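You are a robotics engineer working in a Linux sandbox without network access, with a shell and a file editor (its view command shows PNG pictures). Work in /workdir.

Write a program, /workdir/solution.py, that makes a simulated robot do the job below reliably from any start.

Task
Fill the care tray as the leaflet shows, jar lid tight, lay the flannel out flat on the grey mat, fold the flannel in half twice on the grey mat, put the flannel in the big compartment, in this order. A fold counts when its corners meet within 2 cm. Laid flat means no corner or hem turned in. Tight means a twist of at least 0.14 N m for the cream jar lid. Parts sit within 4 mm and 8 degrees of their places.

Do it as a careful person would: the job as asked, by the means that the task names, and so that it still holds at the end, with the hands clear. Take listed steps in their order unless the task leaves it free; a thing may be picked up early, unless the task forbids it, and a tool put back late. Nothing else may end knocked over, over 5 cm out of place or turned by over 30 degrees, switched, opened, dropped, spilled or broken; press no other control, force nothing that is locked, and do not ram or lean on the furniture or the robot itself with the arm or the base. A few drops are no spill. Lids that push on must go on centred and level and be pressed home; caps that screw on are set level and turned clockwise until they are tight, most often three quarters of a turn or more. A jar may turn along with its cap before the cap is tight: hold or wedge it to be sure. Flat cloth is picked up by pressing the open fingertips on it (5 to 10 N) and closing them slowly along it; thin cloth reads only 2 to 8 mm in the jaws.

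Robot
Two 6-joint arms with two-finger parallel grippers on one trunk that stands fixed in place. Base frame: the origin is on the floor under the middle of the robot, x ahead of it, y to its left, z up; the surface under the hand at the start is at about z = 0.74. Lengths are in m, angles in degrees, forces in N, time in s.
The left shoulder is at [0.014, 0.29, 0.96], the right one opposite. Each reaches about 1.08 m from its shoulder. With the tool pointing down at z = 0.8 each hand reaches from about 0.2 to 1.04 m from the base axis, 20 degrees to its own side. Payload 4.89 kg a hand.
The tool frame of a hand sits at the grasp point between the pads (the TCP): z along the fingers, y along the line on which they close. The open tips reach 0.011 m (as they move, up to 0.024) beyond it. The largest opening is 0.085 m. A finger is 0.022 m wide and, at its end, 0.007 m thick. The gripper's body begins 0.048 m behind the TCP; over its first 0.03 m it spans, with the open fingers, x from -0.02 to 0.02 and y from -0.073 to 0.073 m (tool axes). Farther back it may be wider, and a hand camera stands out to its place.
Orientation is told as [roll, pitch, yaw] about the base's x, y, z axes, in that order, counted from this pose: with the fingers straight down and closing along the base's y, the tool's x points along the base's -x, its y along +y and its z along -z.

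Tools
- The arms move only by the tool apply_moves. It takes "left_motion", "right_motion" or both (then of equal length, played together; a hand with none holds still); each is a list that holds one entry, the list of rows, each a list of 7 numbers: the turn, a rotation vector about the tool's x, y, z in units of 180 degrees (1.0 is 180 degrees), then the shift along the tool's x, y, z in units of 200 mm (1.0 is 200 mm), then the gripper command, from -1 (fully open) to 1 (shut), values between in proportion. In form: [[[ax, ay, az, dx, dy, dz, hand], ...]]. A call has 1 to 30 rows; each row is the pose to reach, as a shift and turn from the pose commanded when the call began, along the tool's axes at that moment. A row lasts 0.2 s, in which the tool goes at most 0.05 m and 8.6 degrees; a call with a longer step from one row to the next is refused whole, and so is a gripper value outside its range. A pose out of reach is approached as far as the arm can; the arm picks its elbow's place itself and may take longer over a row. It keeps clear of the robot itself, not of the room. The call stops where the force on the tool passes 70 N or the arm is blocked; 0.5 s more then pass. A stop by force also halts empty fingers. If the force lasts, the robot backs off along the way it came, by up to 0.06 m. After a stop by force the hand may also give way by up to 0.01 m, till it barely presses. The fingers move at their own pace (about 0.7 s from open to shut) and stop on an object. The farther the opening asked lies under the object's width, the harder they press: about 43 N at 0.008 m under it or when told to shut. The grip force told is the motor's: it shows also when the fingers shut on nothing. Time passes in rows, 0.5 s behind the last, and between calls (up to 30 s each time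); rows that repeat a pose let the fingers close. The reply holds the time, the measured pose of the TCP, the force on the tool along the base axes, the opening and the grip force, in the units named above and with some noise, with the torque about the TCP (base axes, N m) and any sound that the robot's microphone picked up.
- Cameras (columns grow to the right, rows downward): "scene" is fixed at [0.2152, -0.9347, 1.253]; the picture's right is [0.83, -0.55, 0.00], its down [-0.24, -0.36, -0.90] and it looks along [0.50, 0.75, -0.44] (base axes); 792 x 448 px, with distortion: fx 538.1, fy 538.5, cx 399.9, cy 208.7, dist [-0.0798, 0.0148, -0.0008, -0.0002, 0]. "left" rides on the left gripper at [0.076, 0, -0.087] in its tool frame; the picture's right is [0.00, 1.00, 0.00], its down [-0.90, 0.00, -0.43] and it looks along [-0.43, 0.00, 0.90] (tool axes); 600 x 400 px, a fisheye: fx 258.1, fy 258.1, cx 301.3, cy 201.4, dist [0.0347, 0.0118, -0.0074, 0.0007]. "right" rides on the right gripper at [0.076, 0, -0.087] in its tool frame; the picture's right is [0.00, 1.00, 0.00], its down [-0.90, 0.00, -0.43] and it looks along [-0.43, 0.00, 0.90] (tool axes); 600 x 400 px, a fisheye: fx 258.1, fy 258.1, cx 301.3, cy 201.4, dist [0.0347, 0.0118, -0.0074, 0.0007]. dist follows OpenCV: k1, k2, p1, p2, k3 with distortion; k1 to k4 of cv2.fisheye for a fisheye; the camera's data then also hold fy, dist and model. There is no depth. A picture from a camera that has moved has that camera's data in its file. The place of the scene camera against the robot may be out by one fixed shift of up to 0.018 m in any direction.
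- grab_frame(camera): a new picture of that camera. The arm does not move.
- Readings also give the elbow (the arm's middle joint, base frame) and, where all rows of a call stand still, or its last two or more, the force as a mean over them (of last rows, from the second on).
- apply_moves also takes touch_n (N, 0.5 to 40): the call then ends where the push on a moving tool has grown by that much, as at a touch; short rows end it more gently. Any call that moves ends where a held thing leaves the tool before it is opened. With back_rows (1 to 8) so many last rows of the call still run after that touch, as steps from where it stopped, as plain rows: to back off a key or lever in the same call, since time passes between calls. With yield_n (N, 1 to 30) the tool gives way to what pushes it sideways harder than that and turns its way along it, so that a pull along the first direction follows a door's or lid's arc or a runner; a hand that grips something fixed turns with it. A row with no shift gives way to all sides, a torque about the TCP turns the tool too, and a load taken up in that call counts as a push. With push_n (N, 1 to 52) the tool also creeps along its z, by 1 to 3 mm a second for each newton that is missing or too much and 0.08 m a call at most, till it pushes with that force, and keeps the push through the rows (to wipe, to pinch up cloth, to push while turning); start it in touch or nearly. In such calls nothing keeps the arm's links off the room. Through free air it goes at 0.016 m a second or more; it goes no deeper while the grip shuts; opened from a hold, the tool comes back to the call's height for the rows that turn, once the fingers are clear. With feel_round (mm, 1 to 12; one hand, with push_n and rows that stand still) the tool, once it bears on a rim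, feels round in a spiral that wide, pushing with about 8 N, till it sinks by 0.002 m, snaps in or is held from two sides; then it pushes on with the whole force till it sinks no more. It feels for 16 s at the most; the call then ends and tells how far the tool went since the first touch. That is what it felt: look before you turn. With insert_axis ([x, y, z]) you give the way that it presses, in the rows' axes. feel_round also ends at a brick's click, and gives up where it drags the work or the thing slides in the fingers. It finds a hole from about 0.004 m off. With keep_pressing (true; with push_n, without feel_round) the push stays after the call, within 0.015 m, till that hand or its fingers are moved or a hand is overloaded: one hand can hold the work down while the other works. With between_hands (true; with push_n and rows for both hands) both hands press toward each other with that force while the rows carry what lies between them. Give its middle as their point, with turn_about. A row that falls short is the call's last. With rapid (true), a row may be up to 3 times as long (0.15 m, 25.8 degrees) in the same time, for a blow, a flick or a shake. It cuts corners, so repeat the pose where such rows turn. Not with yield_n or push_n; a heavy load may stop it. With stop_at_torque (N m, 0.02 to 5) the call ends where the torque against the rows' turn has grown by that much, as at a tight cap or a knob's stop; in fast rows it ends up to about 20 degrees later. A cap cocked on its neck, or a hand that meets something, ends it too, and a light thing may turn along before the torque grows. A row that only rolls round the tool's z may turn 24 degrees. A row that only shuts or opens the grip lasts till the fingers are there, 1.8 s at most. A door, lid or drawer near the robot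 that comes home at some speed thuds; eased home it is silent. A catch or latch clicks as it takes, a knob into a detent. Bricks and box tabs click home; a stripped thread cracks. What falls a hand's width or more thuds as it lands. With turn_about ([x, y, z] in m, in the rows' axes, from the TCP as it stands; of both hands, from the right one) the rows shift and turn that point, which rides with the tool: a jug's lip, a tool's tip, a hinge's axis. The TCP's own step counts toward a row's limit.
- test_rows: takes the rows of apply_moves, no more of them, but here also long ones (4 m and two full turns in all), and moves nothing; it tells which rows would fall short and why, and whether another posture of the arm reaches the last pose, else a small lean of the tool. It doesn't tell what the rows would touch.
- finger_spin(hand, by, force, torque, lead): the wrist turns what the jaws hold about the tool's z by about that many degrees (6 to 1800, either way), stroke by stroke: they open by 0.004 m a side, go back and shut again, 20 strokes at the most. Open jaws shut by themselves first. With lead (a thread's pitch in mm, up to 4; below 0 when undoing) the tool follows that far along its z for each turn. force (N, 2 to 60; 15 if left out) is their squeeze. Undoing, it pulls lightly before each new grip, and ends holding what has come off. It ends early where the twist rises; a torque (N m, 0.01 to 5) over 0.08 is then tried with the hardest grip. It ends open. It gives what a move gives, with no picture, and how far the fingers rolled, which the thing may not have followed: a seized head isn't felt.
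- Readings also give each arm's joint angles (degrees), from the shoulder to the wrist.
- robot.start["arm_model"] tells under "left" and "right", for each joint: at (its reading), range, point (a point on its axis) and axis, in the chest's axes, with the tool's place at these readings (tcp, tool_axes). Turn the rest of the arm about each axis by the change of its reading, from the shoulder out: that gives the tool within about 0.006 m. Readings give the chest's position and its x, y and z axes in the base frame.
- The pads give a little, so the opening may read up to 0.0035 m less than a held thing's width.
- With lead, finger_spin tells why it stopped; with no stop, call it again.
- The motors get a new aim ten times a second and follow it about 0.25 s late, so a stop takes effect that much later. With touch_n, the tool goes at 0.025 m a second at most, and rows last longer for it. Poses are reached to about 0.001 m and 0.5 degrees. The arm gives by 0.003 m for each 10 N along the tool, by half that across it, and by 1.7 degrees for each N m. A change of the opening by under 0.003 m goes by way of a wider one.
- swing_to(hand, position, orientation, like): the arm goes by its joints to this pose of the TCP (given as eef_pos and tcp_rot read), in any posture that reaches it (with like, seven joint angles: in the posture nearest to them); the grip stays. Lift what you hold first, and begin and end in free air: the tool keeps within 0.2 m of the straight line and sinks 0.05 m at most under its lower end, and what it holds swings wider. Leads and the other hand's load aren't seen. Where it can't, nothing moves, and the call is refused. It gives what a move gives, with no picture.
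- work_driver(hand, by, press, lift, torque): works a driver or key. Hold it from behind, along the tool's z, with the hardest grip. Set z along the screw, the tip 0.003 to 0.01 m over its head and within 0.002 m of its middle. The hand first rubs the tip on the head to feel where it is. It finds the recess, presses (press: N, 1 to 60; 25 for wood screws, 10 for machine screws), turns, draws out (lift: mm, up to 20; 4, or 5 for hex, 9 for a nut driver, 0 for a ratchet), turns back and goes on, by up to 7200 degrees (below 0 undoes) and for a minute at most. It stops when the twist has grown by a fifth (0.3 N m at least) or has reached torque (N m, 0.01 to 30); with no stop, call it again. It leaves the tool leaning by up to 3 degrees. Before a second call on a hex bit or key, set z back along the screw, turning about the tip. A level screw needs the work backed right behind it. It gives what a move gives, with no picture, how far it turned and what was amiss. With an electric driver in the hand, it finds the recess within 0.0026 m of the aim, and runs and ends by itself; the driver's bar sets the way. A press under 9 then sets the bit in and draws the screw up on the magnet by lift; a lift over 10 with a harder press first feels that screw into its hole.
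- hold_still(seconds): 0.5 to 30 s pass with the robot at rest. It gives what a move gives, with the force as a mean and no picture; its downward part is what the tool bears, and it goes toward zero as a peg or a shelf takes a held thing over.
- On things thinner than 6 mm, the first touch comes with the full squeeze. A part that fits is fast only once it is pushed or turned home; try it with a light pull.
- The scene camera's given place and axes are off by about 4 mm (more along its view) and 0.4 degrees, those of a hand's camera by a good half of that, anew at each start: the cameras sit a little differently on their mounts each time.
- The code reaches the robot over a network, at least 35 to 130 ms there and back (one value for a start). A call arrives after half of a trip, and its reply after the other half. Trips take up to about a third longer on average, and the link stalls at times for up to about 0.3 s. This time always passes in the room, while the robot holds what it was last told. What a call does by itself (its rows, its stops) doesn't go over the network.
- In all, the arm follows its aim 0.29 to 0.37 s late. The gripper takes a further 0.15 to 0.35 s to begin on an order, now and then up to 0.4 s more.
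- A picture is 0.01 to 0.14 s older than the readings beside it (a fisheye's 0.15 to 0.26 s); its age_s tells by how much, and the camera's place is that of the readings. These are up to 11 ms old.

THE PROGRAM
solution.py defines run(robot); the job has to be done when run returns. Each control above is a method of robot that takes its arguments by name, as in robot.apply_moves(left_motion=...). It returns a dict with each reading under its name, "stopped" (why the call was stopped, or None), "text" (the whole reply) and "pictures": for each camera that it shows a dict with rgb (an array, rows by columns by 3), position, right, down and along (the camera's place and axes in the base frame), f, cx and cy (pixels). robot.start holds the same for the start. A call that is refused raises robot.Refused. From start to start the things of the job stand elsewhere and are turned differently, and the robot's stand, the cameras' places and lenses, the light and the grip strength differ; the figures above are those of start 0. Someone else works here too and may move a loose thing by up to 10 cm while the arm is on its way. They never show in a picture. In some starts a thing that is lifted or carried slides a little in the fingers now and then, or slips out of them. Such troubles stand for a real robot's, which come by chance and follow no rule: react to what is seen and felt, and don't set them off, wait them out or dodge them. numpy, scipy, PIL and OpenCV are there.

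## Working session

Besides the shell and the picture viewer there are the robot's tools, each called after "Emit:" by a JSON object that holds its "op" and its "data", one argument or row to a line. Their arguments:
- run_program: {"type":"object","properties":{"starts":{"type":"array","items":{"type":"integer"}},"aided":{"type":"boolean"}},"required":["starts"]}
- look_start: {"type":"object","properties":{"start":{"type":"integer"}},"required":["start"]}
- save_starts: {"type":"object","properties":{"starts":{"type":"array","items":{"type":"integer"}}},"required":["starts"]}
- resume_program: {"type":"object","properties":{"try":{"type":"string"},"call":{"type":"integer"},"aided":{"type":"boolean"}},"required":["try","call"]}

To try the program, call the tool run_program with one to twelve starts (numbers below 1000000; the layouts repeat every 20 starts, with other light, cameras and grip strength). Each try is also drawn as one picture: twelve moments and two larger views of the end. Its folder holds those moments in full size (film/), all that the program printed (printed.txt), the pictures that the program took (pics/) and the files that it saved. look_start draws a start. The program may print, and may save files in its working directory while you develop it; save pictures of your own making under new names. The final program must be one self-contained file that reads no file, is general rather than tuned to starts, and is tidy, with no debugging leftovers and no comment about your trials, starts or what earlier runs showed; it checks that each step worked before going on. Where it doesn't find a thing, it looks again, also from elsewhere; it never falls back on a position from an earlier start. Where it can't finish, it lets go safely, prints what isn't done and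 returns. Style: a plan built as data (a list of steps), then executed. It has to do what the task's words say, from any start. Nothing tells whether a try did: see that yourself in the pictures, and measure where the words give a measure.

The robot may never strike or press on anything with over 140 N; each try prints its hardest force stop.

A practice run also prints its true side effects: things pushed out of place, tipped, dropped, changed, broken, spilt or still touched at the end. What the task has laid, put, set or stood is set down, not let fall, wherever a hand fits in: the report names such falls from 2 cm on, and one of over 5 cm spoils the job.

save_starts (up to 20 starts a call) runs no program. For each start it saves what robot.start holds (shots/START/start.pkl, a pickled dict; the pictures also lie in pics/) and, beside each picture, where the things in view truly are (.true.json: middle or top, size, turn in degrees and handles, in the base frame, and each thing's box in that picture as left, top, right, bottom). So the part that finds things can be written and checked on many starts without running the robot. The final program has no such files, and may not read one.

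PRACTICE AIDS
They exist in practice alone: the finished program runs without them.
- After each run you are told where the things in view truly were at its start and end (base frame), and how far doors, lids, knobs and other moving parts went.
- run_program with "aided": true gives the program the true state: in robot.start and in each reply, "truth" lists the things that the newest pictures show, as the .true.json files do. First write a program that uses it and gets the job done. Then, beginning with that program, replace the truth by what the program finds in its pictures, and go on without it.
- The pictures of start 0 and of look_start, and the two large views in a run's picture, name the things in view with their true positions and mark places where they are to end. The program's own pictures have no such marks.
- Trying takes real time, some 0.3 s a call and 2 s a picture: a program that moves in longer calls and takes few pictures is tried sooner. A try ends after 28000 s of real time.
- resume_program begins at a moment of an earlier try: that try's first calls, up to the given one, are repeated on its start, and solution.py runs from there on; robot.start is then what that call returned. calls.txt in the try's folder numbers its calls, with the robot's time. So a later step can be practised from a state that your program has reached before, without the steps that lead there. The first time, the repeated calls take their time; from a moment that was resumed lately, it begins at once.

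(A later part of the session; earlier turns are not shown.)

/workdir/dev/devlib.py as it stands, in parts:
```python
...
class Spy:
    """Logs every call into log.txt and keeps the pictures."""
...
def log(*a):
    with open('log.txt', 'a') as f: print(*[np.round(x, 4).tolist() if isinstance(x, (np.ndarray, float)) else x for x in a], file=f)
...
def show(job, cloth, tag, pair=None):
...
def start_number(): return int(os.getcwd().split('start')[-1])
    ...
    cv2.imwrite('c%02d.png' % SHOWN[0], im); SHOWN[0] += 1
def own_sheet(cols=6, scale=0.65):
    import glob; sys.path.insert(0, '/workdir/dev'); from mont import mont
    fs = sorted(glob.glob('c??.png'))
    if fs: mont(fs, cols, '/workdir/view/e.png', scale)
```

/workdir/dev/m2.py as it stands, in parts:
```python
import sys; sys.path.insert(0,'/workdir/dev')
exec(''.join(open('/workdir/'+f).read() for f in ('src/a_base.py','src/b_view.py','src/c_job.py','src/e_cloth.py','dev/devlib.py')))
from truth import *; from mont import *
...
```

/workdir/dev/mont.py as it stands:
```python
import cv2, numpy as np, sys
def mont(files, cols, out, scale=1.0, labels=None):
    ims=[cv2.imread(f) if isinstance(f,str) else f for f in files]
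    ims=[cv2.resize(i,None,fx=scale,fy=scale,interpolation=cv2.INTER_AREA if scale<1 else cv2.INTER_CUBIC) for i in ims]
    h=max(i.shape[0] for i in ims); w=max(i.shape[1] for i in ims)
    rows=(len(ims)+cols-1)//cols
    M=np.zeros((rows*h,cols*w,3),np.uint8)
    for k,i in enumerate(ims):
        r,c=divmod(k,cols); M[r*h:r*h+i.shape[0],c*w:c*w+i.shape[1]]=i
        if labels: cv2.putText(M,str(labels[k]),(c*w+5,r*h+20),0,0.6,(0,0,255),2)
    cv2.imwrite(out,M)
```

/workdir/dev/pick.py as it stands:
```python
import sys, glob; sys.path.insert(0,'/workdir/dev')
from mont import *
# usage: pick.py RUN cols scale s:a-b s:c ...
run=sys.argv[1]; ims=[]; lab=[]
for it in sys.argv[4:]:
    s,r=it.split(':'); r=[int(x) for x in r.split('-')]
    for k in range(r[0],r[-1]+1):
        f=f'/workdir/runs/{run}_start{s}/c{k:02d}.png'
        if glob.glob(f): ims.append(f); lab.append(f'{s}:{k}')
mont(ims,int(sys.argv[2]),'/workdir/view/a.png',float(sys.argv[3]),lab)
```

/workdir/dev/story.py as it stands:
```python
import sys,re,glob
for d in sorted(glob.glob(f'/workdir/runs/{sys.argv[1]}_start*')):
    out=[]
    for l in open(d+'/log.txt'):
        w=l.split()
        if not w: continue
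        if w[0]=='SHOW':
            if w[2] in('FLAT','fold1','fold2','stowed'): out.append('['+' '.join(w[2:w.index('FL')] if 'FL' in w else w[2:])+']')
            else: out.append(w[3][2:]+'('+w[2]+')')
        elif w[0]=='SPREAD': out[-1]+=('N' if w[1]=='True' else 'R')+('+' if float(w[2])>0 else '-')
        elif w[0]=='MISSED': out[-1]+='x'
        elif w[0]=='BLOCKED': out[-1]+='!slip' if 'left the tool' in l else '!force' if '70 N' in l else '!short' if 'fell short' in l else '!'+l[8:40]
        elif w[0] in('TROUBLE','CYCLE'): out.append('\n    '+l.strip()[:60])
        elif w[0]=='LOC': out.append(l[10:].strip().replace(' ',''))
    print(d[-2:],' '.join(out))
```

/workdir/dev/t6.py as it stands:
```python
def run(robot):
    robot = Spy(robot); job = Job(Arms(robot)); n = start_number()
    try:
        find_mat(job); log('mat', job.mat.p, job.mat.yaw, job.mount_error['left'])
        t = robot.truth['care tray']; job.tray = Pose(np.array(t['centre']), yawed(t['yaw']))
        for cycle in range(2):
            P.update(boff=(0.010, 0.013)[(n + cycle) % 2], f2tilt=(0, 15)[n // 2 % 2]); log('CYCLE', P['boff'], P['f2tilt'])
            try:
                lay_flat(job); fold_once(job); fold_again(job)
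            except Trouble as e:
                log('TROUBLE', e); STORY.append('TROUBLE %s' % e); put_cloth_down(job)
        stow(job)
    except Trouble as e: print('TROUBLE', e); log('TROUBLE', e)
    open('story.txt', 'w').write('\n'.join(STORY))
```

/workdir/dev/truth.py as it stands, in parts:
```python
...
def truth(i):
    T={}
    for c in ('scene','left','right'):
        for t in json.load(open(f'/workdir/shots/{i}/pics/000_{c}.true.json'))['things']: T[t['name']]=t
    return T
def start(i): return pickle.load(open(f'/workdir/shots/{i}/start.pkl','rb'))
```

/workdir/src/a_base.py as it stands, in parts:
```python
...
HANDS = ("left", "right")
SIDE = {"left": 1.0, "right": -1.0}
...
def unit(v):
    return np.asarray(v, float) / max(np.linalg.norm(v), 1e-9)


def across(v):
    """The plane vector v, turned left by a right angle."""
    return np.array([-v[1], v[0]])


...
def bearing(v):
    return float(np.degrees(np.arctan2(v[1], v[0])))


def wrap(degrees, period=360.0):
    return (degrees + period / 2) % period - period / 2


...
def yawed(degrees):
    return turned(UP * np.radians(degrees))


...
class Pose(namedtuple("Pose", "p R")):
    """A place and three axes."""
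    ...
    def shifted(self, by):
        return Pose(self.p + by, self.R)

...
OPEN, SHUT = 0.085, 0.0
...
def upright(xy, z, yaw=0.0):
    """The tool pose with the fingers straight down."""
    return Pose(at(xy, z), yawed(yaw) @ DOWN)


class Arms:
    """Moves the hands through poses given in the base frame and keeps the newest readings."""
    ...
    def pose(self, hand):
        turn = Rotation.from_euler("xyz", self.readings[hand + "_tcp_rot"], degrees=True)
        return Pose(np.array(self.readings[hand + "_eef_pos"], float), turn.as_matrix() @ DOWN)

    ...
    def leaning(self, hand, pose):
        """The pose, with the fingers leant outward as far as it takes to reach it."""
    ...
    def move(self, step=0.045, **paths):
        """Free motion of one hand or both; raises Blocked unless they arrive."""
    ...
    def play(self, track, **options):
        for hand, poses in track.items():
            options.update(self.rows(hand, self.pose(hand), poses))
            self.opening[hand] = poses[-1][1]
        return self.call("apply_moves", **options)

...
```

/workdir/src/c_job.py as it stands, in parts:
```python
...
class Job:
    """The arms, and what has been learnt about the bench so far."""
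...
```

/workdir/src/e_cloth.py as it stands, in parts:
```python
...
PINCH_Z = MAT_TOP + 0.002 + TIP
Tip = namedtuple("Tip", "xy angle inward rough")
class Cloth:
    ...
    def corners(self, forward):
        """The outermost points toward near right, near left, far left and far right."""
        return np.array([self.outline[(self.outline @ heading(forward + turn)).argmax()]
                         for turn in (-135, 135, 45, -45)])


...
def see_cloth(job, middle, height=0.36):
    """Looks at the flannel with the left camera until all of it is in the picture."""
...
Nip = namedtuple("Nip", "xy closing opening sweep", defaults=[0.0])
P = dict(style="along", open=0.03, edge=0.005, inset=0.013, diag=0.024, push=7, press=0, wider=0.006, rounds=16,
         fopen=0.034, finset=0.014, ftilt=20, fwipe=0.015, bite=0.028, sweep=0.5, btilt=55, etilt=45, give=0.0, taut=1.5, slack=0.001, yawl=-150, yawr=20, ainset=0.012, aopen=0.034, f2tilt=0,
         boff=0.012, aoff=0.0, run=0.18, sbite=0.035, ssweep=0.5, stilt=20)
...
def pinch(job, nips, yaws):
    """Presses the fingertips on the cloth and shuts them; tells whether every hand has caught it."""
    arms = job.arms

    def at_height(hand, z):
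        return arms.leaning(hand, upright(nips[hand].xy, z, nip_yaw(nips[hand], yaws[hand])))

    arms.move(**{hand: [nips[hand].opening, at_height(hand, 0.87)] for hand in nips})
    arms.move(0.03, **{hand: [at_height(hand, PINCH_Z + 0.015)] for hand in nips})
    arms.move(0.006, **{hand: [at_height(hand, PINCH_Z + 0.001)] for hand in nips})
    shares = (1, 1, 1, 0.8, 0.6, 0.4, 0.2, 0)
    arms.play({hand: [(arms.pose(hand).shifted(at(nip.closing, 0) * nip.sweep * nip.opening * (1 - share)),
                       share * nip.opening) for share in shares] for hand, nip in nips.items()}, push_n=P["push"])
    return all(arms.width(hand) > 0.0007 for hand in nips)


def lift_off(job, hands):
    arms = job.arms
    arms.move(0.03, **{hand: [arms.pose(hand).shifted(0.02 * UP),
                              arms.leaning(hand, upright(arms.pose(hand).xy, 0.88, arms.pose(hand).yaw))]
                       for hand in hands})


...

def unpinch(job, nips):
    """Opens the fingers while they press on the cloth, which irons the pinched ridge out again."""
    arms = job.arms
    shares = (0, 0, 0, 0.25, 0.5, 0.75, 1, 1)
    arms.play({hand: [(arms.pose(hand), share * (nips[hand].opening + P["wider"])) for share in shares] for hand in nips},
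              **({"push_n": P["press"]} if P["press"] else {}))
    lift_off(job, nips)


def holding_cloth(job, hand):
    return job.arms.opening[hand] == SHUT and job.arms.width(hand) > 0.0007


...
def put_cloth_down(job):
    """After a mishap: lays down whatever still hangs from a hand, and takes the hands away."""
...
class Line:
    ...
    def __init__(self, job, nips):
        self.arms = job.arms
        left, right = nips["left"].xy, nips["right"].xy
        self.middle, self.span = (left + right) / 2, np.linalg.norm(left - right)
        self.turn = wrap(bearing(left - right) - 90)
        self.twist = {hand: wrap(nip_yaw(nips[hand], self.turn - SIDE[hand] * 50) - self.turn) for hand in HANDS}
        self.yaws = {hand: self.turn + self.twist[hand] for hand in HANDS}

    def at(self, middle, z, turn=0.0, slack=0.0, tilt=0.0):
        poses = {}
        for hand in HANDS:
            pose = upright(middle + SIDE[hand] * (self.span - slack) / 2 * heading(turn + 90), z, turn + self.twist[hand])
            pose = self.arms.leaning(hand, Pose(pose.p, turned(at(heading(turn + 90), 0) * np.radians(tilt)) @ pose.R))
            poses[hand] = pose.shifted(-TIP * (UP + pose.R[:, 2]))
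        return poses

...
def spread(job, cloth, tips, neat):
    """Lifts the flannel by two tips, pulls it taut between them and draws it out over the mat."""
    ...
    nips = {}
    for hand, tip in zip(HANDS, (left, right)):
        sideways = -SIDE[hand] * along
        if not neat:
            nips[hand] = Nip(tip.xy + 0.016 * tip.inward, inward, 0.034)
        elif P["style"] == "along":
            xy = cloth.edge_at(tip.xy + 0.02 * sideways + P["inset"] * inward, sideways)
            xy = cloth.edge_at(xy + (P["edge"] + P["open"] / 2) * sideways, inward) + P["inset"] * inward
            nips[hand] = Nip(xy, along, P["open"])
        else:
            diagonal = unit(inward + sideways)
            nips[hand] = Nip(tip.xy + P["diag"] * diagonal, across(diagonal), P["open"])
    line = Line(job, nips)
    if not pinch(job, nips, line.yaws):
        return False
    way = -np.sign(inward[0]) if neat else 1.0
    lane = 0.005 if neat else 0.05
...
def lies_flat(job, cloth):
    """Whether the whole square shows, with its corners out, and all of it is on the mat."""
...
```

View /workdir/view/a.png

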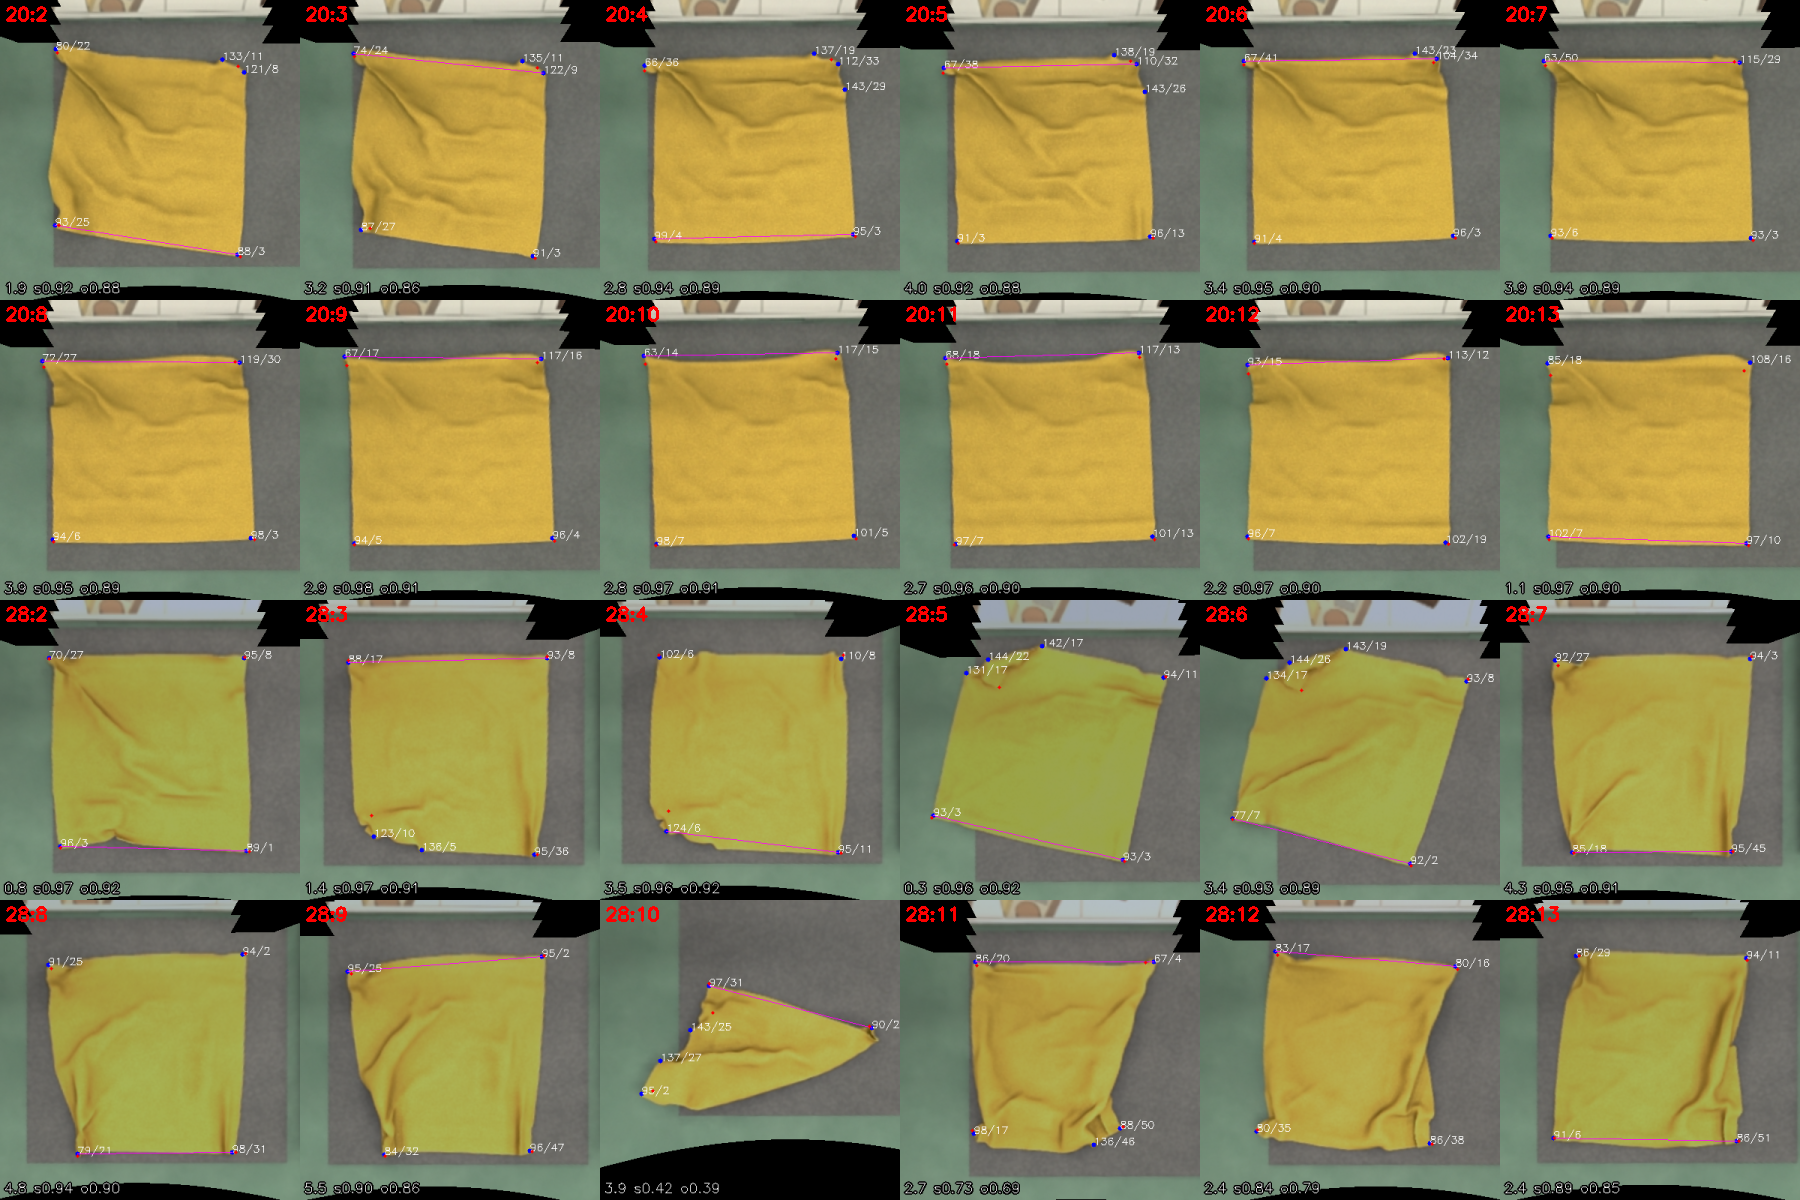

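```bash
cd /workdir; grep -h -A1 "push_n" runs/015_start1/log.txt runs/016_start1/log.txt | cut -c1-130 | head -14; grep -h "push_n" runs/017_start20/log.txt | cut -c1-220 | head -6; grep SHOW runs/017_start20/log.txt | head -5 | cut -c1-40; grep SHOW runs/017_start28/log.txt | head -5 | cut -c1-40; cat dev/t8.py dev/exp.py
```

```text
#8 apply t=206 {'push_n': 7} l [0.6695, 0.1426, 0.768] [-0.3, 0.1, -159.3] F[-1.9, 5.1, 7.1] w0.0072
#9 apply t=208  l [0.6644, 0.1524, 0.7706] [30.3, -0.3, -159.3] F[1.0, -0.7, 0.0] w0.0022
--
#13 apply t=216 {'push_n': 7} r [0.6983, 0.0686, 0.7679] [-0.2, 0.0, 20.9] F[2.5, -4.8, 7.9] w0.0069
#14 apply t=219  r [0.7009, 0.059, 0.7701] [30.0, 0.1, 20.9] F[-0.3, 0.5, -0.7] w0.0024
--
#8 apply t=210 {'push_n': 15} l [0.7628, 0.1856, 0.7686] [0.0, -0.1, 20.2] F[-2.3, -0.2, 14.3] w0.0001
#9 apply t=211  l [0.761, 0.1852, 0.7969] [0.1, -0.1, 20.2] F[-0.4, -0.3, 0.6] w0.0001
--
#14 apply t=220 {'push_n': 15} l [0.7464, 0.1708, 0.7689] [0.1, -0.2, 20.3] F[-3.6, -1.5, 14.9] w0.0093
#15 apply t=221  l [0.7462, 0.1722, 0.7963] [0.0, 0.0, 20.3] F[0.0, -0.3, -0.5] w0.0093
--
#20 apply t=232 {'push_n': 30} l [0.7497, 0.1748, 0.7679] [0.3, -0.5, 19.8] F[-9.0, 1.7, 29.9] w0.0000
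#21 apply t=234  l [0.7486, 0.1751, 0.7875] [0.1, -0.2, 19.7] F[0.6, 0.1, -0.3] w0.0000
#16 apply t=25 {'push_n': 7} l [0.7645, 0.2877, 0.7657] [0.2, -0.2, -39.4] F[0.5, -1.6, 6.0] w0.0025
#28 apply t=59 {'push_n': 7} l [0.5801, 0.2995, 0.7651] [0.0, -0.2, -85.9] F[-1.5, -0.9, 8.1] w0.0022 r [0.5888, 0.094, 0.7696] [0.1, 0.0, 94.3] F[-1.7, -1.3, 8.2] w0.0082
#40 apply t=91 {'push_n': 7} l [0.5237, 0.195, 0.7675] [-0.6, -0.3, -9.6] F[-0.6, -3.2, 8.8] w0.0022 r [0.4953, -0.0081, 0.7676] [0.1, -0.3, -9.4] F[0.9, -2.7, 7.1] w0.0000
#48 apply t=116 {'push_n': 7} l [0.7423, 0.2046, 0.7676] [-0.3, -0.1, -96.2] F[-1.6, 0.3, 8.4] w0.0084 r [0.7147, -0.0203, 0.7675] [0.3, 0.3, 84.1] F[-3.2, 0.2, 6.4] w0.0054
#60 apply t=154 {'push_n': 7} l [0.5163, 0.1919, 0.7675] [-0.2, -0.3, 1.3] F[1.3, -0.1, 4.6] w0.0000 r [0.5224, -0.0321, 0.7675] [-0.1, -0.5, 1.3] F[-1.1, 1.7, 7.0] w0.0061
#68 apply t=181 {'push_n': 7} l [0.7297, 0.21, 0.7675] [-0.3, -0.2, -89.1] F[-1.9, 1.3, 6.2] w0.0087 r [0.7296, -0.019, 0.7674] [0.5, -0.2, 91.1] F[-3.4, 0.5, 6.6] w0.0048
SHOW 12 inf s0.24 o0.24 FL [[0.569, 0.28
SHOW 24 6.4 s0.44 o0.42 FL [[0.476, -0.0
SHOW 36 1.9 s0.92 o0.88 FL [[0.477, -0.0
SHOW 44 3.2 s0.91 o0.86 FL [[0.477, -0.0
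SHOW 56 2.8 s0.94 o0.89 FL [[0.509, -0.0
SHOW 12 inf s0.27 o0.26 FL [[0.502, 0.41
SHOW 22 4.4 s0.40 o0.38 FL [[0.627, 0.08
SHOW 34 0.8 s0.97 o0.92 FL [[0.491, 0.05
SHOW 46 1.4 s0.97 o0.91 FL [[0.477, 0.03
SHOW 54 3.5 s0.96 o0.92 FL [[0.477, 0.02
def run(robot):
    robot = Spy(robot); job = Job(Arms(robot)); job.mat = Pose(np.array([0.678, 0.095, 0.742]), np.eye(3))
    job.mount_error['left'] = np.array(MOUNT); job.tray = Pose(np.array([0.606, -0.196, 0.756]), yawed(-88))
    try: exec(open("/workdir/dev/exp.py").read(), dict(globals(), job=job, robot=robot))
    except Trouble as e: print('TROUBLE', e); log('TROUBLE', e)
    finally: own_sheet()
MOUNT = [-0.0014, 0.0017, -0.0058, -0.0028, 0.0057, -0.0015]
arms = job.arms
def fl(tag):
    arms.go('left', upright((0.745, 0.20), 0.80, 20), OPEN); peek(job, 'left'); t = robot.truth['flannel']; print(tag, t['own_corners'][:2], t['top_z'])
def press(xy, n, by=(0, 0), k=8, yaw=20, op=0.0):
    arms.go('left', upright(xy, 0.80, yaw), op); arms.go('left', upright(xy, PINCH_Z + 0.003, yaw), step=0.01); p = arms.pose('left')
    arms.play({'left': [(p, op)] * 5 + [(p.shifted(at(by, 0) * (i + 1) / k), op) for i in range(k)]}, push_n=n); arms.go('left', arms.pose('left').shifted(0.035 * UP))
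fl('before')
arms.call('hold_still', seconds=8); fl('waited')
press((0.762, 0.184), 15); fl('pressed')
press((0.745, 0.170), 15, op=0.01); fl('pressed2')
press((0.75, 0.175), 30, k=20); fl('pressed3')
```

```bash
cd /workdir && cat > dev/t8.py <<'E'
def run(robot):
    import glob, json
    robot = Spy(robot); job = Job(Arms(robot)); n = start_number()
    l = next(l for f in sorted(glob.glob('/workdir/runs/*_start%d/log.txt' % n))[::-1] for l in open(f) if l.startswith('mat '))
    p, yaw, mount = json.loads('[' + l[4:].replace('] ', '], ').replace(' [', ', [', 1).replace(',, ', ', ') + ']') if False else eval(l[4:].replace('] ', '], ', 1).replace(' [', ', [').replace(',, ', ', '))
    job.mat = Pose(np.array(p), yawed(yaw)); job.mount_error['left'] = np.array(mount)
    sys.path.insert(0, '/workdir/dev'); from truth import truth
    t = truth(n % 20)['care tray']; job.tray = Pose(np.array(t['centre']), yawed(t['yaw']))
    try: exec(open("/workdir/dev/exp.py").read(), dict(globals(), job=job, robot=robot, arms=job.arms, N=n))
    except Trouble as e: print('TROUBLE', e); log('TROUBLE', e)
    finally: own_sheet()
E
sed -i "s/json.loads('\[' + l\[4:\].*if False else //" dev/t8.py; grep -n "p, yaw" dev/t8.py; grep "^mat" runs/017_start20/log.txt
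cat > dev/exp.py <<'E'
def stroke(job, ways, push):
    arms = job.arms
    def over(hand, z): return arms.leaning(hand, upright(ways[hand][0], z, wrap(bearing(ways[hand][1] - ways[hand][0]) - 90, 180)))
    arms.move(**{h: [SHUT, over(h, 0.87)] for h in ways})
    arms.move(0.03, **{h: [over(h, PINCH_Z + 0.015)] for h in ways})
    arms.move(0.006, **{h: [over(h, PINCH_Z + 0.002)] for h in ways})
    n = int(max(np.linalg.norm(b - a) for a, b in ways.values()) / 0.006) + 1
    arms.play({h: [(arms.pose(h).shifted(at(b - a, 0) * max(k, 0) / n), SHUT) for k in range(-3, n + 1)] for h, (a, b) in ways.items()}, push_n=push)
    lift_off(job, ways)
cloth = see_cloth(job, job.mat.xy); show(job, cloth, 'before')
for push, a, b in ((3, 0.075, 0.03), (5, 0.075, 0.015)):
    for diag in (0, 1):
        box, size = cloth.box(0); c = cloth.corners(box.yaw)
        l, r = (c[2], c[0]) if diag == 0 else (c[1], c[3]); d = unit(l - r)
        stroke(job, {'left': (l - a * d, l + (0.02 - b) * d), 'right': (r + a * d, r - (0.02 - b) * d)}, push)
        cloth = see_cloth(job, cloth.middle); show(job, cloth, 'iron%d' % push); lies_flat(job, cloth)
        print(robot.truth['flannel']['own_corners'])
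E
dev/mk t8
```

```text
5:    p, yaw, mount = eval(l[4:].replace('] ', '], ', 1).replace(' [', ', [').replace(',, ', ', '))
mat [0.6285, 0.0461, 0.742] 0.1684 [-0.0002, 0.0007, -0.0029, -0.001, 0.0034, -0.0003]
```

Emit:
{"op": "resume_program", "data": {
  "try": "017_start20",
  "call": 35,
  "aided": true
}}

```text
start 20: the program ran to its end; ended at 160 s after 32 calls; force stops 1, the hardest at 80 N; side effects: none; picture: runs/018_start20/film.png
truly, at the start (base frame, m): care tray middle [0.859, -0.38, 0.756], turned -175.0 degrees; black polish tin middle [0.532, -0.501, 0.751], turned 137.0 degrees; brown polish tin middle [0.39, -0.377, 0.751], turned -32.0 degrees; suede block middle [0.604, -0.297, 0.753], turned -93.0 degrees; horsehair brush middle [0.678, -0.524, 0.756], turned -179.0 degrees; shoe cream jar middle [0.683, -0.407, 0.762], turned 66.0 degrees; cream jar lid middle [0.658, -0.208, 0.747], turned -106.0 degrees; flannel middle [0.67, 0.299, 0.759], its own corners [[0.569, 0.283, 0.743], [0.67, 0.268, 0.741], [0.777, 0.274, 0.741], [0.64, 0.371, 0.741]], 24% lying open; grey mat top [0.628, 0.045, 0.742], turned -90.0 degrees; big compartment top [0.852, -0.308, 0.746], turned -175.0 degrees; leaflet middle [0.892, 0.071, 0.873], turned -89.0 degrees; heel trim middle [0.601, -0.653, 0.756], turned -90.0 degrees; heel lift middle [0.685, -0.653, 0.752], turned -90.0 degrees; heel block middle [0.517, -0.653, 0.754], turned -90.0 degrees
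truly, at the end (base frame, m): care tray middle [0.859, -0.38, 0.756], turned -175.0 degrees; black polish tin middle [0.532, -0.501, 0.751], turned 137.0 degrees; brown polish tin middle [0.39, -0.377, 0.751], turned -32.0 degrees; suede block middle [0.604, -0.297, 0.753], turned -93.0 degrees; horsehair brush middle [0.678, -0.524, 0.756], turned -179.0 degrees; shoe cream jar middle [0.683, -0.407, 0.762], turned 66.0 degrees; cream jar lid middle [0.658, -0.208, 0.747], turned -106.0 degrees; flannel middle [0.426, 0.25, 0.752], its own corners [[0.382, 0.306, 0.741], [0.437, 0.14, 0.745], [0.358, 0.303, 0.741], [0.563, 0.269, 0.741]], 35% lying open; grey mat top [0.628, 0.045, 0.742], turned -90.0 degrees; big compartment top [0.852, -0.308, 0.746], turned -175.0 degrees; leaflet middle [0.892, 0.071, 0.873], turned -89.0 degrees; drying sachet middle [0.756, 0.475, 0.748], turned -90.0 degrees; right blue pump middle [0.579, 0.587, 0.781], turned -180.0 degrees; pulp toe form middle [0.756, 0.566, 0.755], turned -180.0 degrees
[[0.477, -0.029, 0.743], [0.729, -0.025, 0.749], [0.752, 0.221, 0.743], [0.521, 0.217, 0.747]]
[[0.486, -0.02, 0.743], [0.738, -0.032, 0.743], [0.755, 0.212, 0.754], [0.506, 0.241, 0.741]]
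[[0.471, -0.031, 0.743], [0.729, -0.033, 0.748], [0.766, 0.21, 0.744], [0.515, 0.227, 0.741]]
TROUBLE stopped in row 8 (left hand): the force on the tool passed its limit at 80 N (the readings are from after the stop); the commanded pose is now the measured one
```

View /workdir/view/e.png

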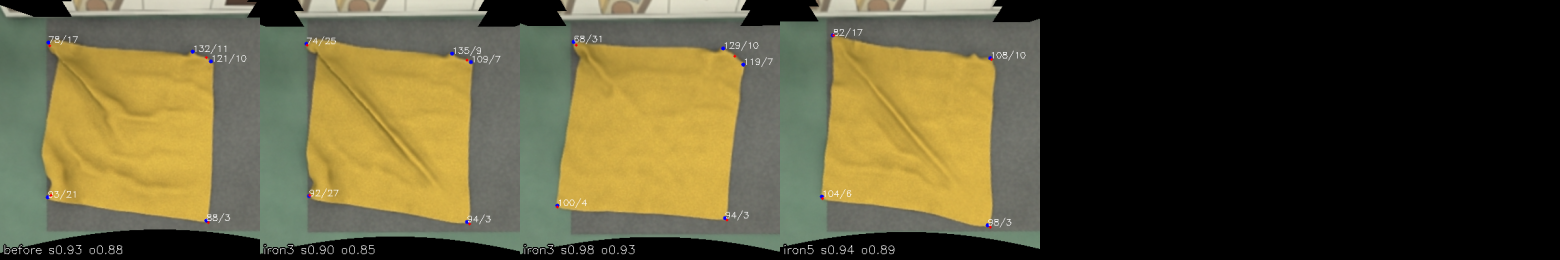

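```bash
cd /workdir && grep -A1 "push_n" runs/018_start20/log.txt | cut -c1-330; tail -4 runs/018_start20/log.txt | cut -c1-330; grep flat runs/018_start20/log.txt
```

```text
#6 apply t=92 {'push_n': 3} l [0.7495, 0.2069, 0.7687] [-0.2, -0.3, -49.5] F[-0.8, -0.1, 2.6] w0.0000 r [0.4889, -0.0203, 0.7676] [0.4, 0.1, -49.1] F[2.8, 1.4, 3.0] w0.0000
#7 apply t=94  l [0.7498, 0.207, 0.8787] [-0.2, 0.1, -49.4] F[-0.1, -0.7, 0.8] w0.0000 r [0.4897, -0.02, 0.8785] [-0.2, 0.0, -49.1] F[-0.2, 0.6, 0.8] w0.0000
--
#14 apply t=114 {'push_n': 3} l [0.5271, 0.21, 0.7672] [-0.2, -0.3, 39.9] F[1.2, -2.0, 3.1] w0.0000 r [0.7189, -0.0231, 0.7672] [0.1, -0.1, 39.7] F[-1.3, 2.2, 3.4] w0.0000
#15 apply t=116  l [0.5263, 0.2105, 0.8795] [0.4, -0.2, 39.4] F[-1.1, 0.3, -0.1] w0.0000 r [0.7189, -0.0232, 0.8789] [0.0, -0.1, 39.7] F[0.1, 0.4, -0.4] w0.0000
--
#22 apply t=134 {'push_n': 5} l [0.7636, 0.219, 0.7672] [-0.4, -0.2, -49.3] F[-4.6, -3.0, 7.5] w0.0000 r [0.4876, -0.019, 0.7675] [0.6, 0.1, -49.4] F[4.6, 2.9, 5.9] w0.0000
#23 apply t=136  l [0.7636, 0.2192, 0.8787] [0.4, 0.0, -49.2] F[0.2, -0.2, -0.2] w0.0000 r [0.4859, -0.0196, 0.8776] [-0.2, -0.1, -49.4] F[0.5, 0.7, 0.7] w0.0000
--
#30 apply t=156 {'push_n': 5} l [0.5235, 0.2241, 0.7671] [-2.3, -0.5, 40.1] F[22.3, -26.9, 1.9] w0.0000 r [0.7258, -0.0209, 0.7671] [2.2, -0.1, 39.0] F[-23.8, 29.0, 6.7] w0.0000
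#31 apply t=158  l [0.5237, 0.2214, 0.8788] [0.1, -0.1, 39.7] F[20.2, -24.1, 0.0] w0.0000 r [0.7242, -0.0211, 0.8771] [-0.2, 0.2, 39.1] F[-20.8, 23.5, 0.3] w0.0000
#30 apply t=156 {'push_n': 5} l [0.5235, 0.2241, 0.7671] [-2.3, -0.5, 40.1] F[22.3, -26.9, 1.9] w0.0000 r [0.7258, -0.0209, 0.7671] [2.2, -0.1, 39.0] F[-23.8, 29.0, 6.7] w0.0000
#31 apply t=158  l [0.5237, 0.2214, 0.8788] [0.1, -0.1, 39.7] F[20.2, -24.1, 0.0] w0.0000 r [0.7242, -0.0211, 0.8771] [-0.2, 0.2, 39.1] F[-20.8, 23.5, 0.3] w0.0000
#32 apply t=160  r [0.6356, -0.154, 0.957] [1.9, -0.5, 27.2] F[1.8, 2.3, -0.6] w0.0000 stops so far: 1, the hardest at 80 N stopped in row 8 (left hand): the force on the tool passed its limit at 80 N (the readings are from after the stop); the commanded pose is now the measured one
TROUBLE stopped in row 8 (left hand): the force on the tool passed its limit at 80 N (the readings are from after the stop); the commanded pose is now the measured one
flat? 0.9012 [0.2456, 0.2437] [0.0163, 0.0193, 0.0127, 0.0159] True
flat? 0.977 [0.2556, 0.2551] [0.0039, 0.0042, 0.0057, 0.0118] False
flat? 0.9351 [0.2459, 0.2494] [0.0164, 0.0057, 0.0119, 0.0164] False
```

View /workdir/runs/018_start20/film.png

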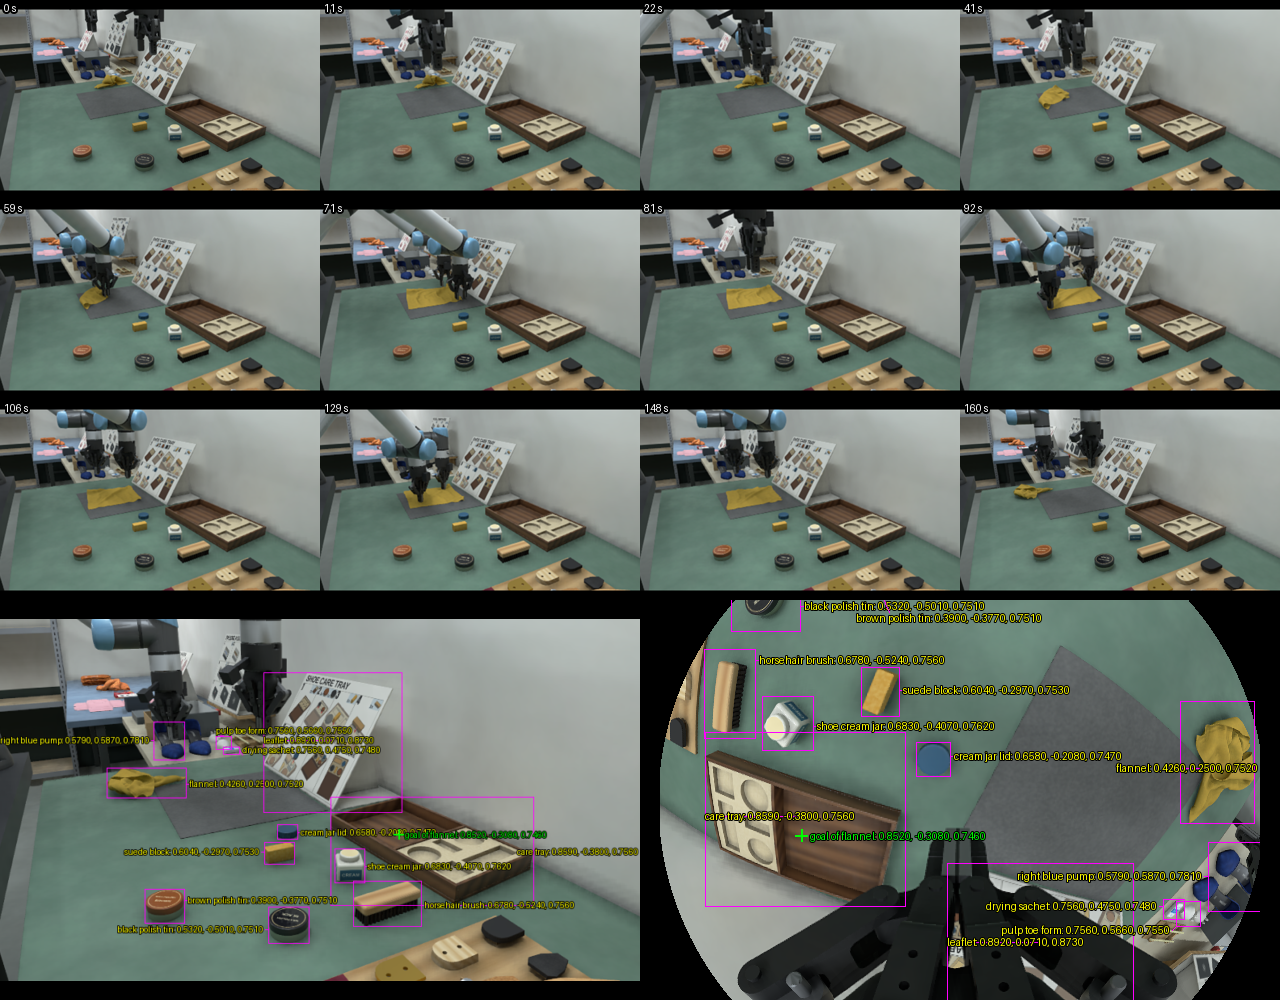

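```bash
cd /workdir
cat > dev/exp.py <<'E'
def stroke(job, anchor, start, end, push, op=0.014):
    arms = job.arms; way = unit(end - start)
    if abs(way[1]) > 0.7: hand = 'left' if way[1] > 0 else 'right'
    else: hand = 'left' if (start[1] > job.cloth.middle[1] - 0.03) == (way[0] > 0) else 'right'
    other = 'right' if hand == 'left' else 'left'
    spot = {hand: start, other: anchor}
    def over(h, z): return arms.leaning(h, upright(spot[h], z, -SIDE[h] * 45 + wrap(bearing(way) - 90 + SIDE[h] * 45, 180)))
    arms.move(**{h: [op, over(h, 0.87)] for h in HANDS})
    arms.move(0.03, **{h: [over(h, PINCH_Z + 0.015)] for h in HANDS})
    arms.move(0.006, **{h: [over(h, PINCH_Z + 0.002)] for h in HANDS})
    arms.play({other: [(arms.pose(other), op)] * 4}, push_n=10, keep_pressing=True)
    n = int(np.linalg.norm(end - start) / 0.006) + 1
    arms.play({hand: [(arms.pose(hand).shifted(at(end - start, 0) * max(k, 0) / n), op) for k in range(-2, n + 1)]}, push_n=push)
    lift_off(job, HANDS)
cloth = see_cloth(job, job.mat.xy); show(job, cloth, 'before')
# corners: 0 near right, 1 near left, 2 far left, 3 far right
for a, b in ((0, 1), (3, 2), (2, 3), (1, 2), (0, 3)):
    box, size = cloth.box(0); c = cloth.corners(box.yaw); d = unit(c[b] - c[a]); side = across(d) * np.sign(across(d) @ (cloth.middle - c[a])) * 0.016
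    try: stroke(job, c[a] + side + 0.04 * d, c[b] + side - 0.07 * d, c[b] + side + 0.035 * d, 3)
    except Blocked as e: print(e); lift_off(job, HANDS)
    cloth = see_cloth(job, cloth.middle); show(job, cloth, 'iron%d%d' % (a, b)); lies_flat(job, cloth)
    c = np.array(robot.truth['flannel']['own_corners']); print(np.round(np.linalg.norm(c - np.roll(c, 1, 0), axis=1) * 1000), np.round((c[:, 2] - .743) * 1000))
E
sed -i 's/def own_sheet(cols=6, scale=0.65)/def own_sheet(cols=6, scale=0.8)/' dev/devlib.py; dev/mk t8
```

```text
(no output)
```

Emit:
{"op": "resume_program", "data": {
  "try": "017_start20",
  "call": 35,
  "aided": true
}}

```text
start 20: the program ran to its end; ended at 157 s after 32 calls; force stops 0; side effects: none; picture: runs/019_start20/film.png
truly, at the start (base frame, m): care tray middle [0.859, -0.38, 0.756], turned -175.0 degrees; black polish tin middle [0.532, -0.501, 0.751], turned 137.0 degrees; brown polish tin middle [0.39, -0.377, 0.751], turned -32.0 degrees; suede block middle [0.604, -0.297, 0.753], turned -93.0 degrees; horsehair brush middle [0.678, -0.524, 0.756], turned -179.0 degrees; shoe cream jar middle [0.683, -0.407, 0.762], turned 66.0 degrees; cream jar lid middle [0.658, -0.208, 0.747], turned -106.0 degrees; flannel middle [0.67, 0.299, 0.759], its own corners [[0.569, 0.283, 0.743], [0.67, 0.268, 0.741], [0.777, 0.274, 0.741], [0.64, 0.371, 0.741]], 24% lying open; grey mat top [0.628, 0.045, 0.742], turned -90.0 degrees; big compartment top [0.852, -0.308, 0.746], turned -175.0 degrees; leaflet middle [0.892, 0.071, 0.873], turned -89.0 degrees; heel trim middle [0.601, -0.653, 0.756], turned -90.0 degrees; heel lift middle [0.685, -0.653, 0.752], turned -90.0 degrees; heel block middle [0.517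, -0.653, 0.754], turned -90.0 degrees
truly, at the end (base frame, m): care tray middle [0.859, -0.38, 0.756], turned -175.0 degrees; black polish tin middle [0.532, -0.501, 0.751], turned 137.0 degrees; brown polish tin middle [0.39, -0.377, 0.751], turned -32.0 degrees; suede block middle [0.604, -0.297, 0.753], turned -93.0 degrees; horsehair brush middle [0.678, -0.524, 0.756], turned -179.0 degrees; shoe cream jar middle [0.683, -0.407, 0.762], turned 66.0 degrees; cream jar lid middle [0.658, -0.208, 0.747], turned -106.0 degrees; flannel middle [0.635, 0.125, 0.746], its own corners [[0.507, -0.009, 0.743], [0.742, 0.004, 0.748], [0.751, 0.265, 0.741], [0.52, 0.213, 0.743]], 81% lying open; grey mat top [0.628, 0.045, 0.742], turned -90.0 degrees; big compartment top [0.852, -0.308, 0.746], turned -175.0 degrees; leaflet middle [0.892, 0.071, 0.873], turned -89.0 degrees; drying sachet middle [0.756, 0.475, 0.748], turned -90.0 degrees; pulp toe form middle [0.756, 0.566, 0.755], turned -180.0 degrees; shoe stick middle [0.822, 0.565, 0.759], turned -180.0 degrees; stick rest middle [0.843, 0.565, 0.75], turned -90.0 degrees; shoe stick middle [0.864, 0.565, 0.759], turned -180.0 degrees
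[244. 254. 244. 228.] [0. 0. 1. 0.]
[222. 232. 256. 236.] [ 0.  8. -2.  0.]
[222. 235. 261. 237.] [ 0.  5. -2.  0.]
the left hand fell short
TROUBLE the right hand fell short
```

View /workdir/view/e.png

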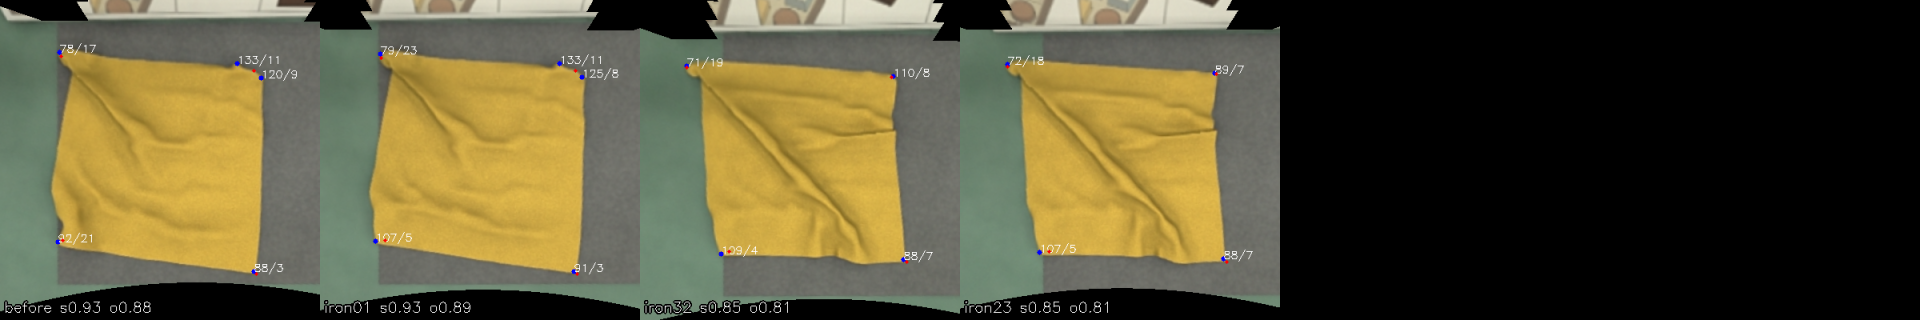

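```bash
cd /workdir && grep -A1 "push_n" runs/019_start20/log.txt | cut -c1-260; tail -5 runs/019_start20/log.txt | cut -c1-260
```

```text
#6 apply t=90 {'push_n': 10, 'keep_pressing': True} r [0.5018, 0.0106, 0.7678] [0.2, -0.2, -8.7] F[-1.6, -2.4, 10.0] w0.0143
#7 apply t=95 {'push_n': 3} l [0.5379, 0.2513, 0.7671] [0.2, -0.2, -8.8] F[-0.8, -0.2, -0.8] w0.0140
#8 apply t=97  l [0.5389, 0.2507, 0.8797] [-0.1, 0.2, -8.7] F[0.0, 0.1, -0.6] w0.0140 r [0.5024, 0.01, 0.8759] [0.2, -0.2, -8.7] F[0.3, -0.2, -0.2] w0.0143
--
#15 apply t=112 {'push_n': 10, 'keep_pressing': True} r [0.7154, 0.0099, 0.7676] [0.0, -0.3, -6.3] F[-2.3, -1.2, 11.2] w0.0143
#16 apply t=118 {'push_n': 3} l [0.7407, 0.2519, 0.7674] [-0.2, -0.1, -6.0] F[0.2, -2.3, 2.2] w0.0139
#17 apply t=120  l [0.741, 0.2522, 0.8791] [0.1, 0.2, -6.0] F[-0.3, -0.3, -0.7] w0.0133 r [0.7154, 0.0107, 0.8754] [-0.1, -0.2, -6.1] F[-0.6, -0.8, 0.8] w0.0140
--
#24 apply t=136 {'push_n': 10, 'keep_pressing': True} l [0.7352, 0.2273, 0.7675] [-0.3, -0.3, -2.3] F[-3.7, 0.8, 10.5] w0.0142
#25 apply t=141 {'push_n': 3} r [0.724, -0.0239, 0.7665] [0.1, 0.0, -2.4] F[0.1, -0.3, 0.8] w0.0140
#26 apply t=143  l [0.7352, 0.2262, 0.876] [0.0, 0.0, -2.3] F[0.4, 0.1, -0.9] w0.0142 r [0.7244, -0.023, 0.8808] [-0.2, -0.1, -2.4] F[-0.5, -0.3, -0.2] w0.0140
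flat? 0.8483 [0.2361, 0.2388] [0.0114, 0.0154, 0.0179, 0.0138] False
#30 apply t=155  l [0.686, 0.2296, 0.8798] [-0.4, -0.1, -75.0] F[0.4, -0.1, -0.4] w0.0141 r [0.5544, 0.1605, 0.8806] [-0.3, 0.4, 91.5] F[0.0, -0.4, -0.9] w0.0140 right hand out of reach, approached as far as the arm can: row 15 (row 15: the arm would meet the 
#31 apply t=156  l [0.6849, 0.2295, 0.8798] [0.1, 0.0, -75.0] F[0.2, 0.0, -0.4] w0.0141 r [0.5553, 0.1614, 0.8802] [0.3, -0.2, 91.5] F[0.6, -0.8, -0.3] w0.0140
#32 apply t=157  r [0.555, 0.1617, 0.9249] [-0.1, 0.1, 91.5] F[0.1, 0.0, 0.1] w0.0140 right hand out of reach, approached as far as the arm can: row 2 (row 2: the arm would meet the other arm; short by 0.005 m and 0.0 degrees)
TROUBLE the right hand fell short
```

```bash
cd /workdir && python3 - <<'E'
s=open('src/e_cloth.py').read()
s=s.replace('''    shares = (1, 1, 1, 0.8, 0.6, 0.4, 0.2, 0)
''','''    shares = (1, 1, 1, *np.linspace(1, 0, P["steps"]))
''')
a=s.index('def unpinch('); b=s.index('def holding_cloth(')
s=s[:a]+'''def unpinch(job, nips):
    """Undoes a pinch with the fingertips pressed on the cloth, which draws the pleat out again."""
    arms = job.arms
    openings = {hand: (nip.opening + P["wider"]) * np.r_[0, 0, 0, np.linspace(0, 1, P["steps"]), 1] for hand, nip in nips.items()}
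    arms.play({hand: [(arms.pose(hand).shifted(-at(nip.closing, 0) * (nip.sweep + P["more"]) * opening), opening) for opening in openings[hand]]
               for hand, nip in nips.items()}, push_n=P["press"])
    lift_off(job, nips)


'''+s[b:]
s=s.replace('''        left, right = nips["left"].xy, nips["right"].xy
''','''        left, right = (nips[hand].xy + nips[hand].sweep * nips[hand].opening * nips[hand].closing for hand in HANDS)
''')
s=s.replace('nips[hand] = Nip(xy, along, P["open"])','nips[hand] = Nip(xy, sideways, P["open"], 0.5)')
s=s.replace('open=0.03, edge=0.005, inset=0.013, diag=0.024, push=7, press=0, wider=0.006,','open=0.032, edge=0.008, inset=0.013, diag=0.024, push=7, press=5, wider=0.008, steps=10, more=0.0,')
open('src/e_cloth.py','w').write(s)
E
cat > dev/exp.py <<'E'
def report(tag):
    cloth = see_cloth(job, job.mat.xy if job.cloth is None else job.cloth.middle); show(job, cloth, tag); lies_flat(job, cloth)
    c = np.array(robot.truth['flannel']['own_corners']); print(tag, np.round(np.linalg.norm(c - np.roll(c, 1, 0), axis=1) * 1000), np.round((c[:, 2] - .743) * 1000)); return cloth
cloth = report('before')
for k, v in enumerate([{}, {}, dict(more=0.25), dict(more=0.25, press=8), dict(more=0, press=8, edge=0.02)]):
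    P.update(v); c = cloth.corners(cloth.box(0)[0].yaw); pair = c[:2] if k % 2 == 0 else c[2:]
    try: ok = spread(job, cloth, [Tip(p, 90, None, 0) for p in pair], True)
    except Blocked as e: ok = False; print(e)
    if not ok: print('missed'); put_cloth_down(job)
    cloth = report('v%d' % k)
E
dev/mk t8
```

```text
(no output)
```

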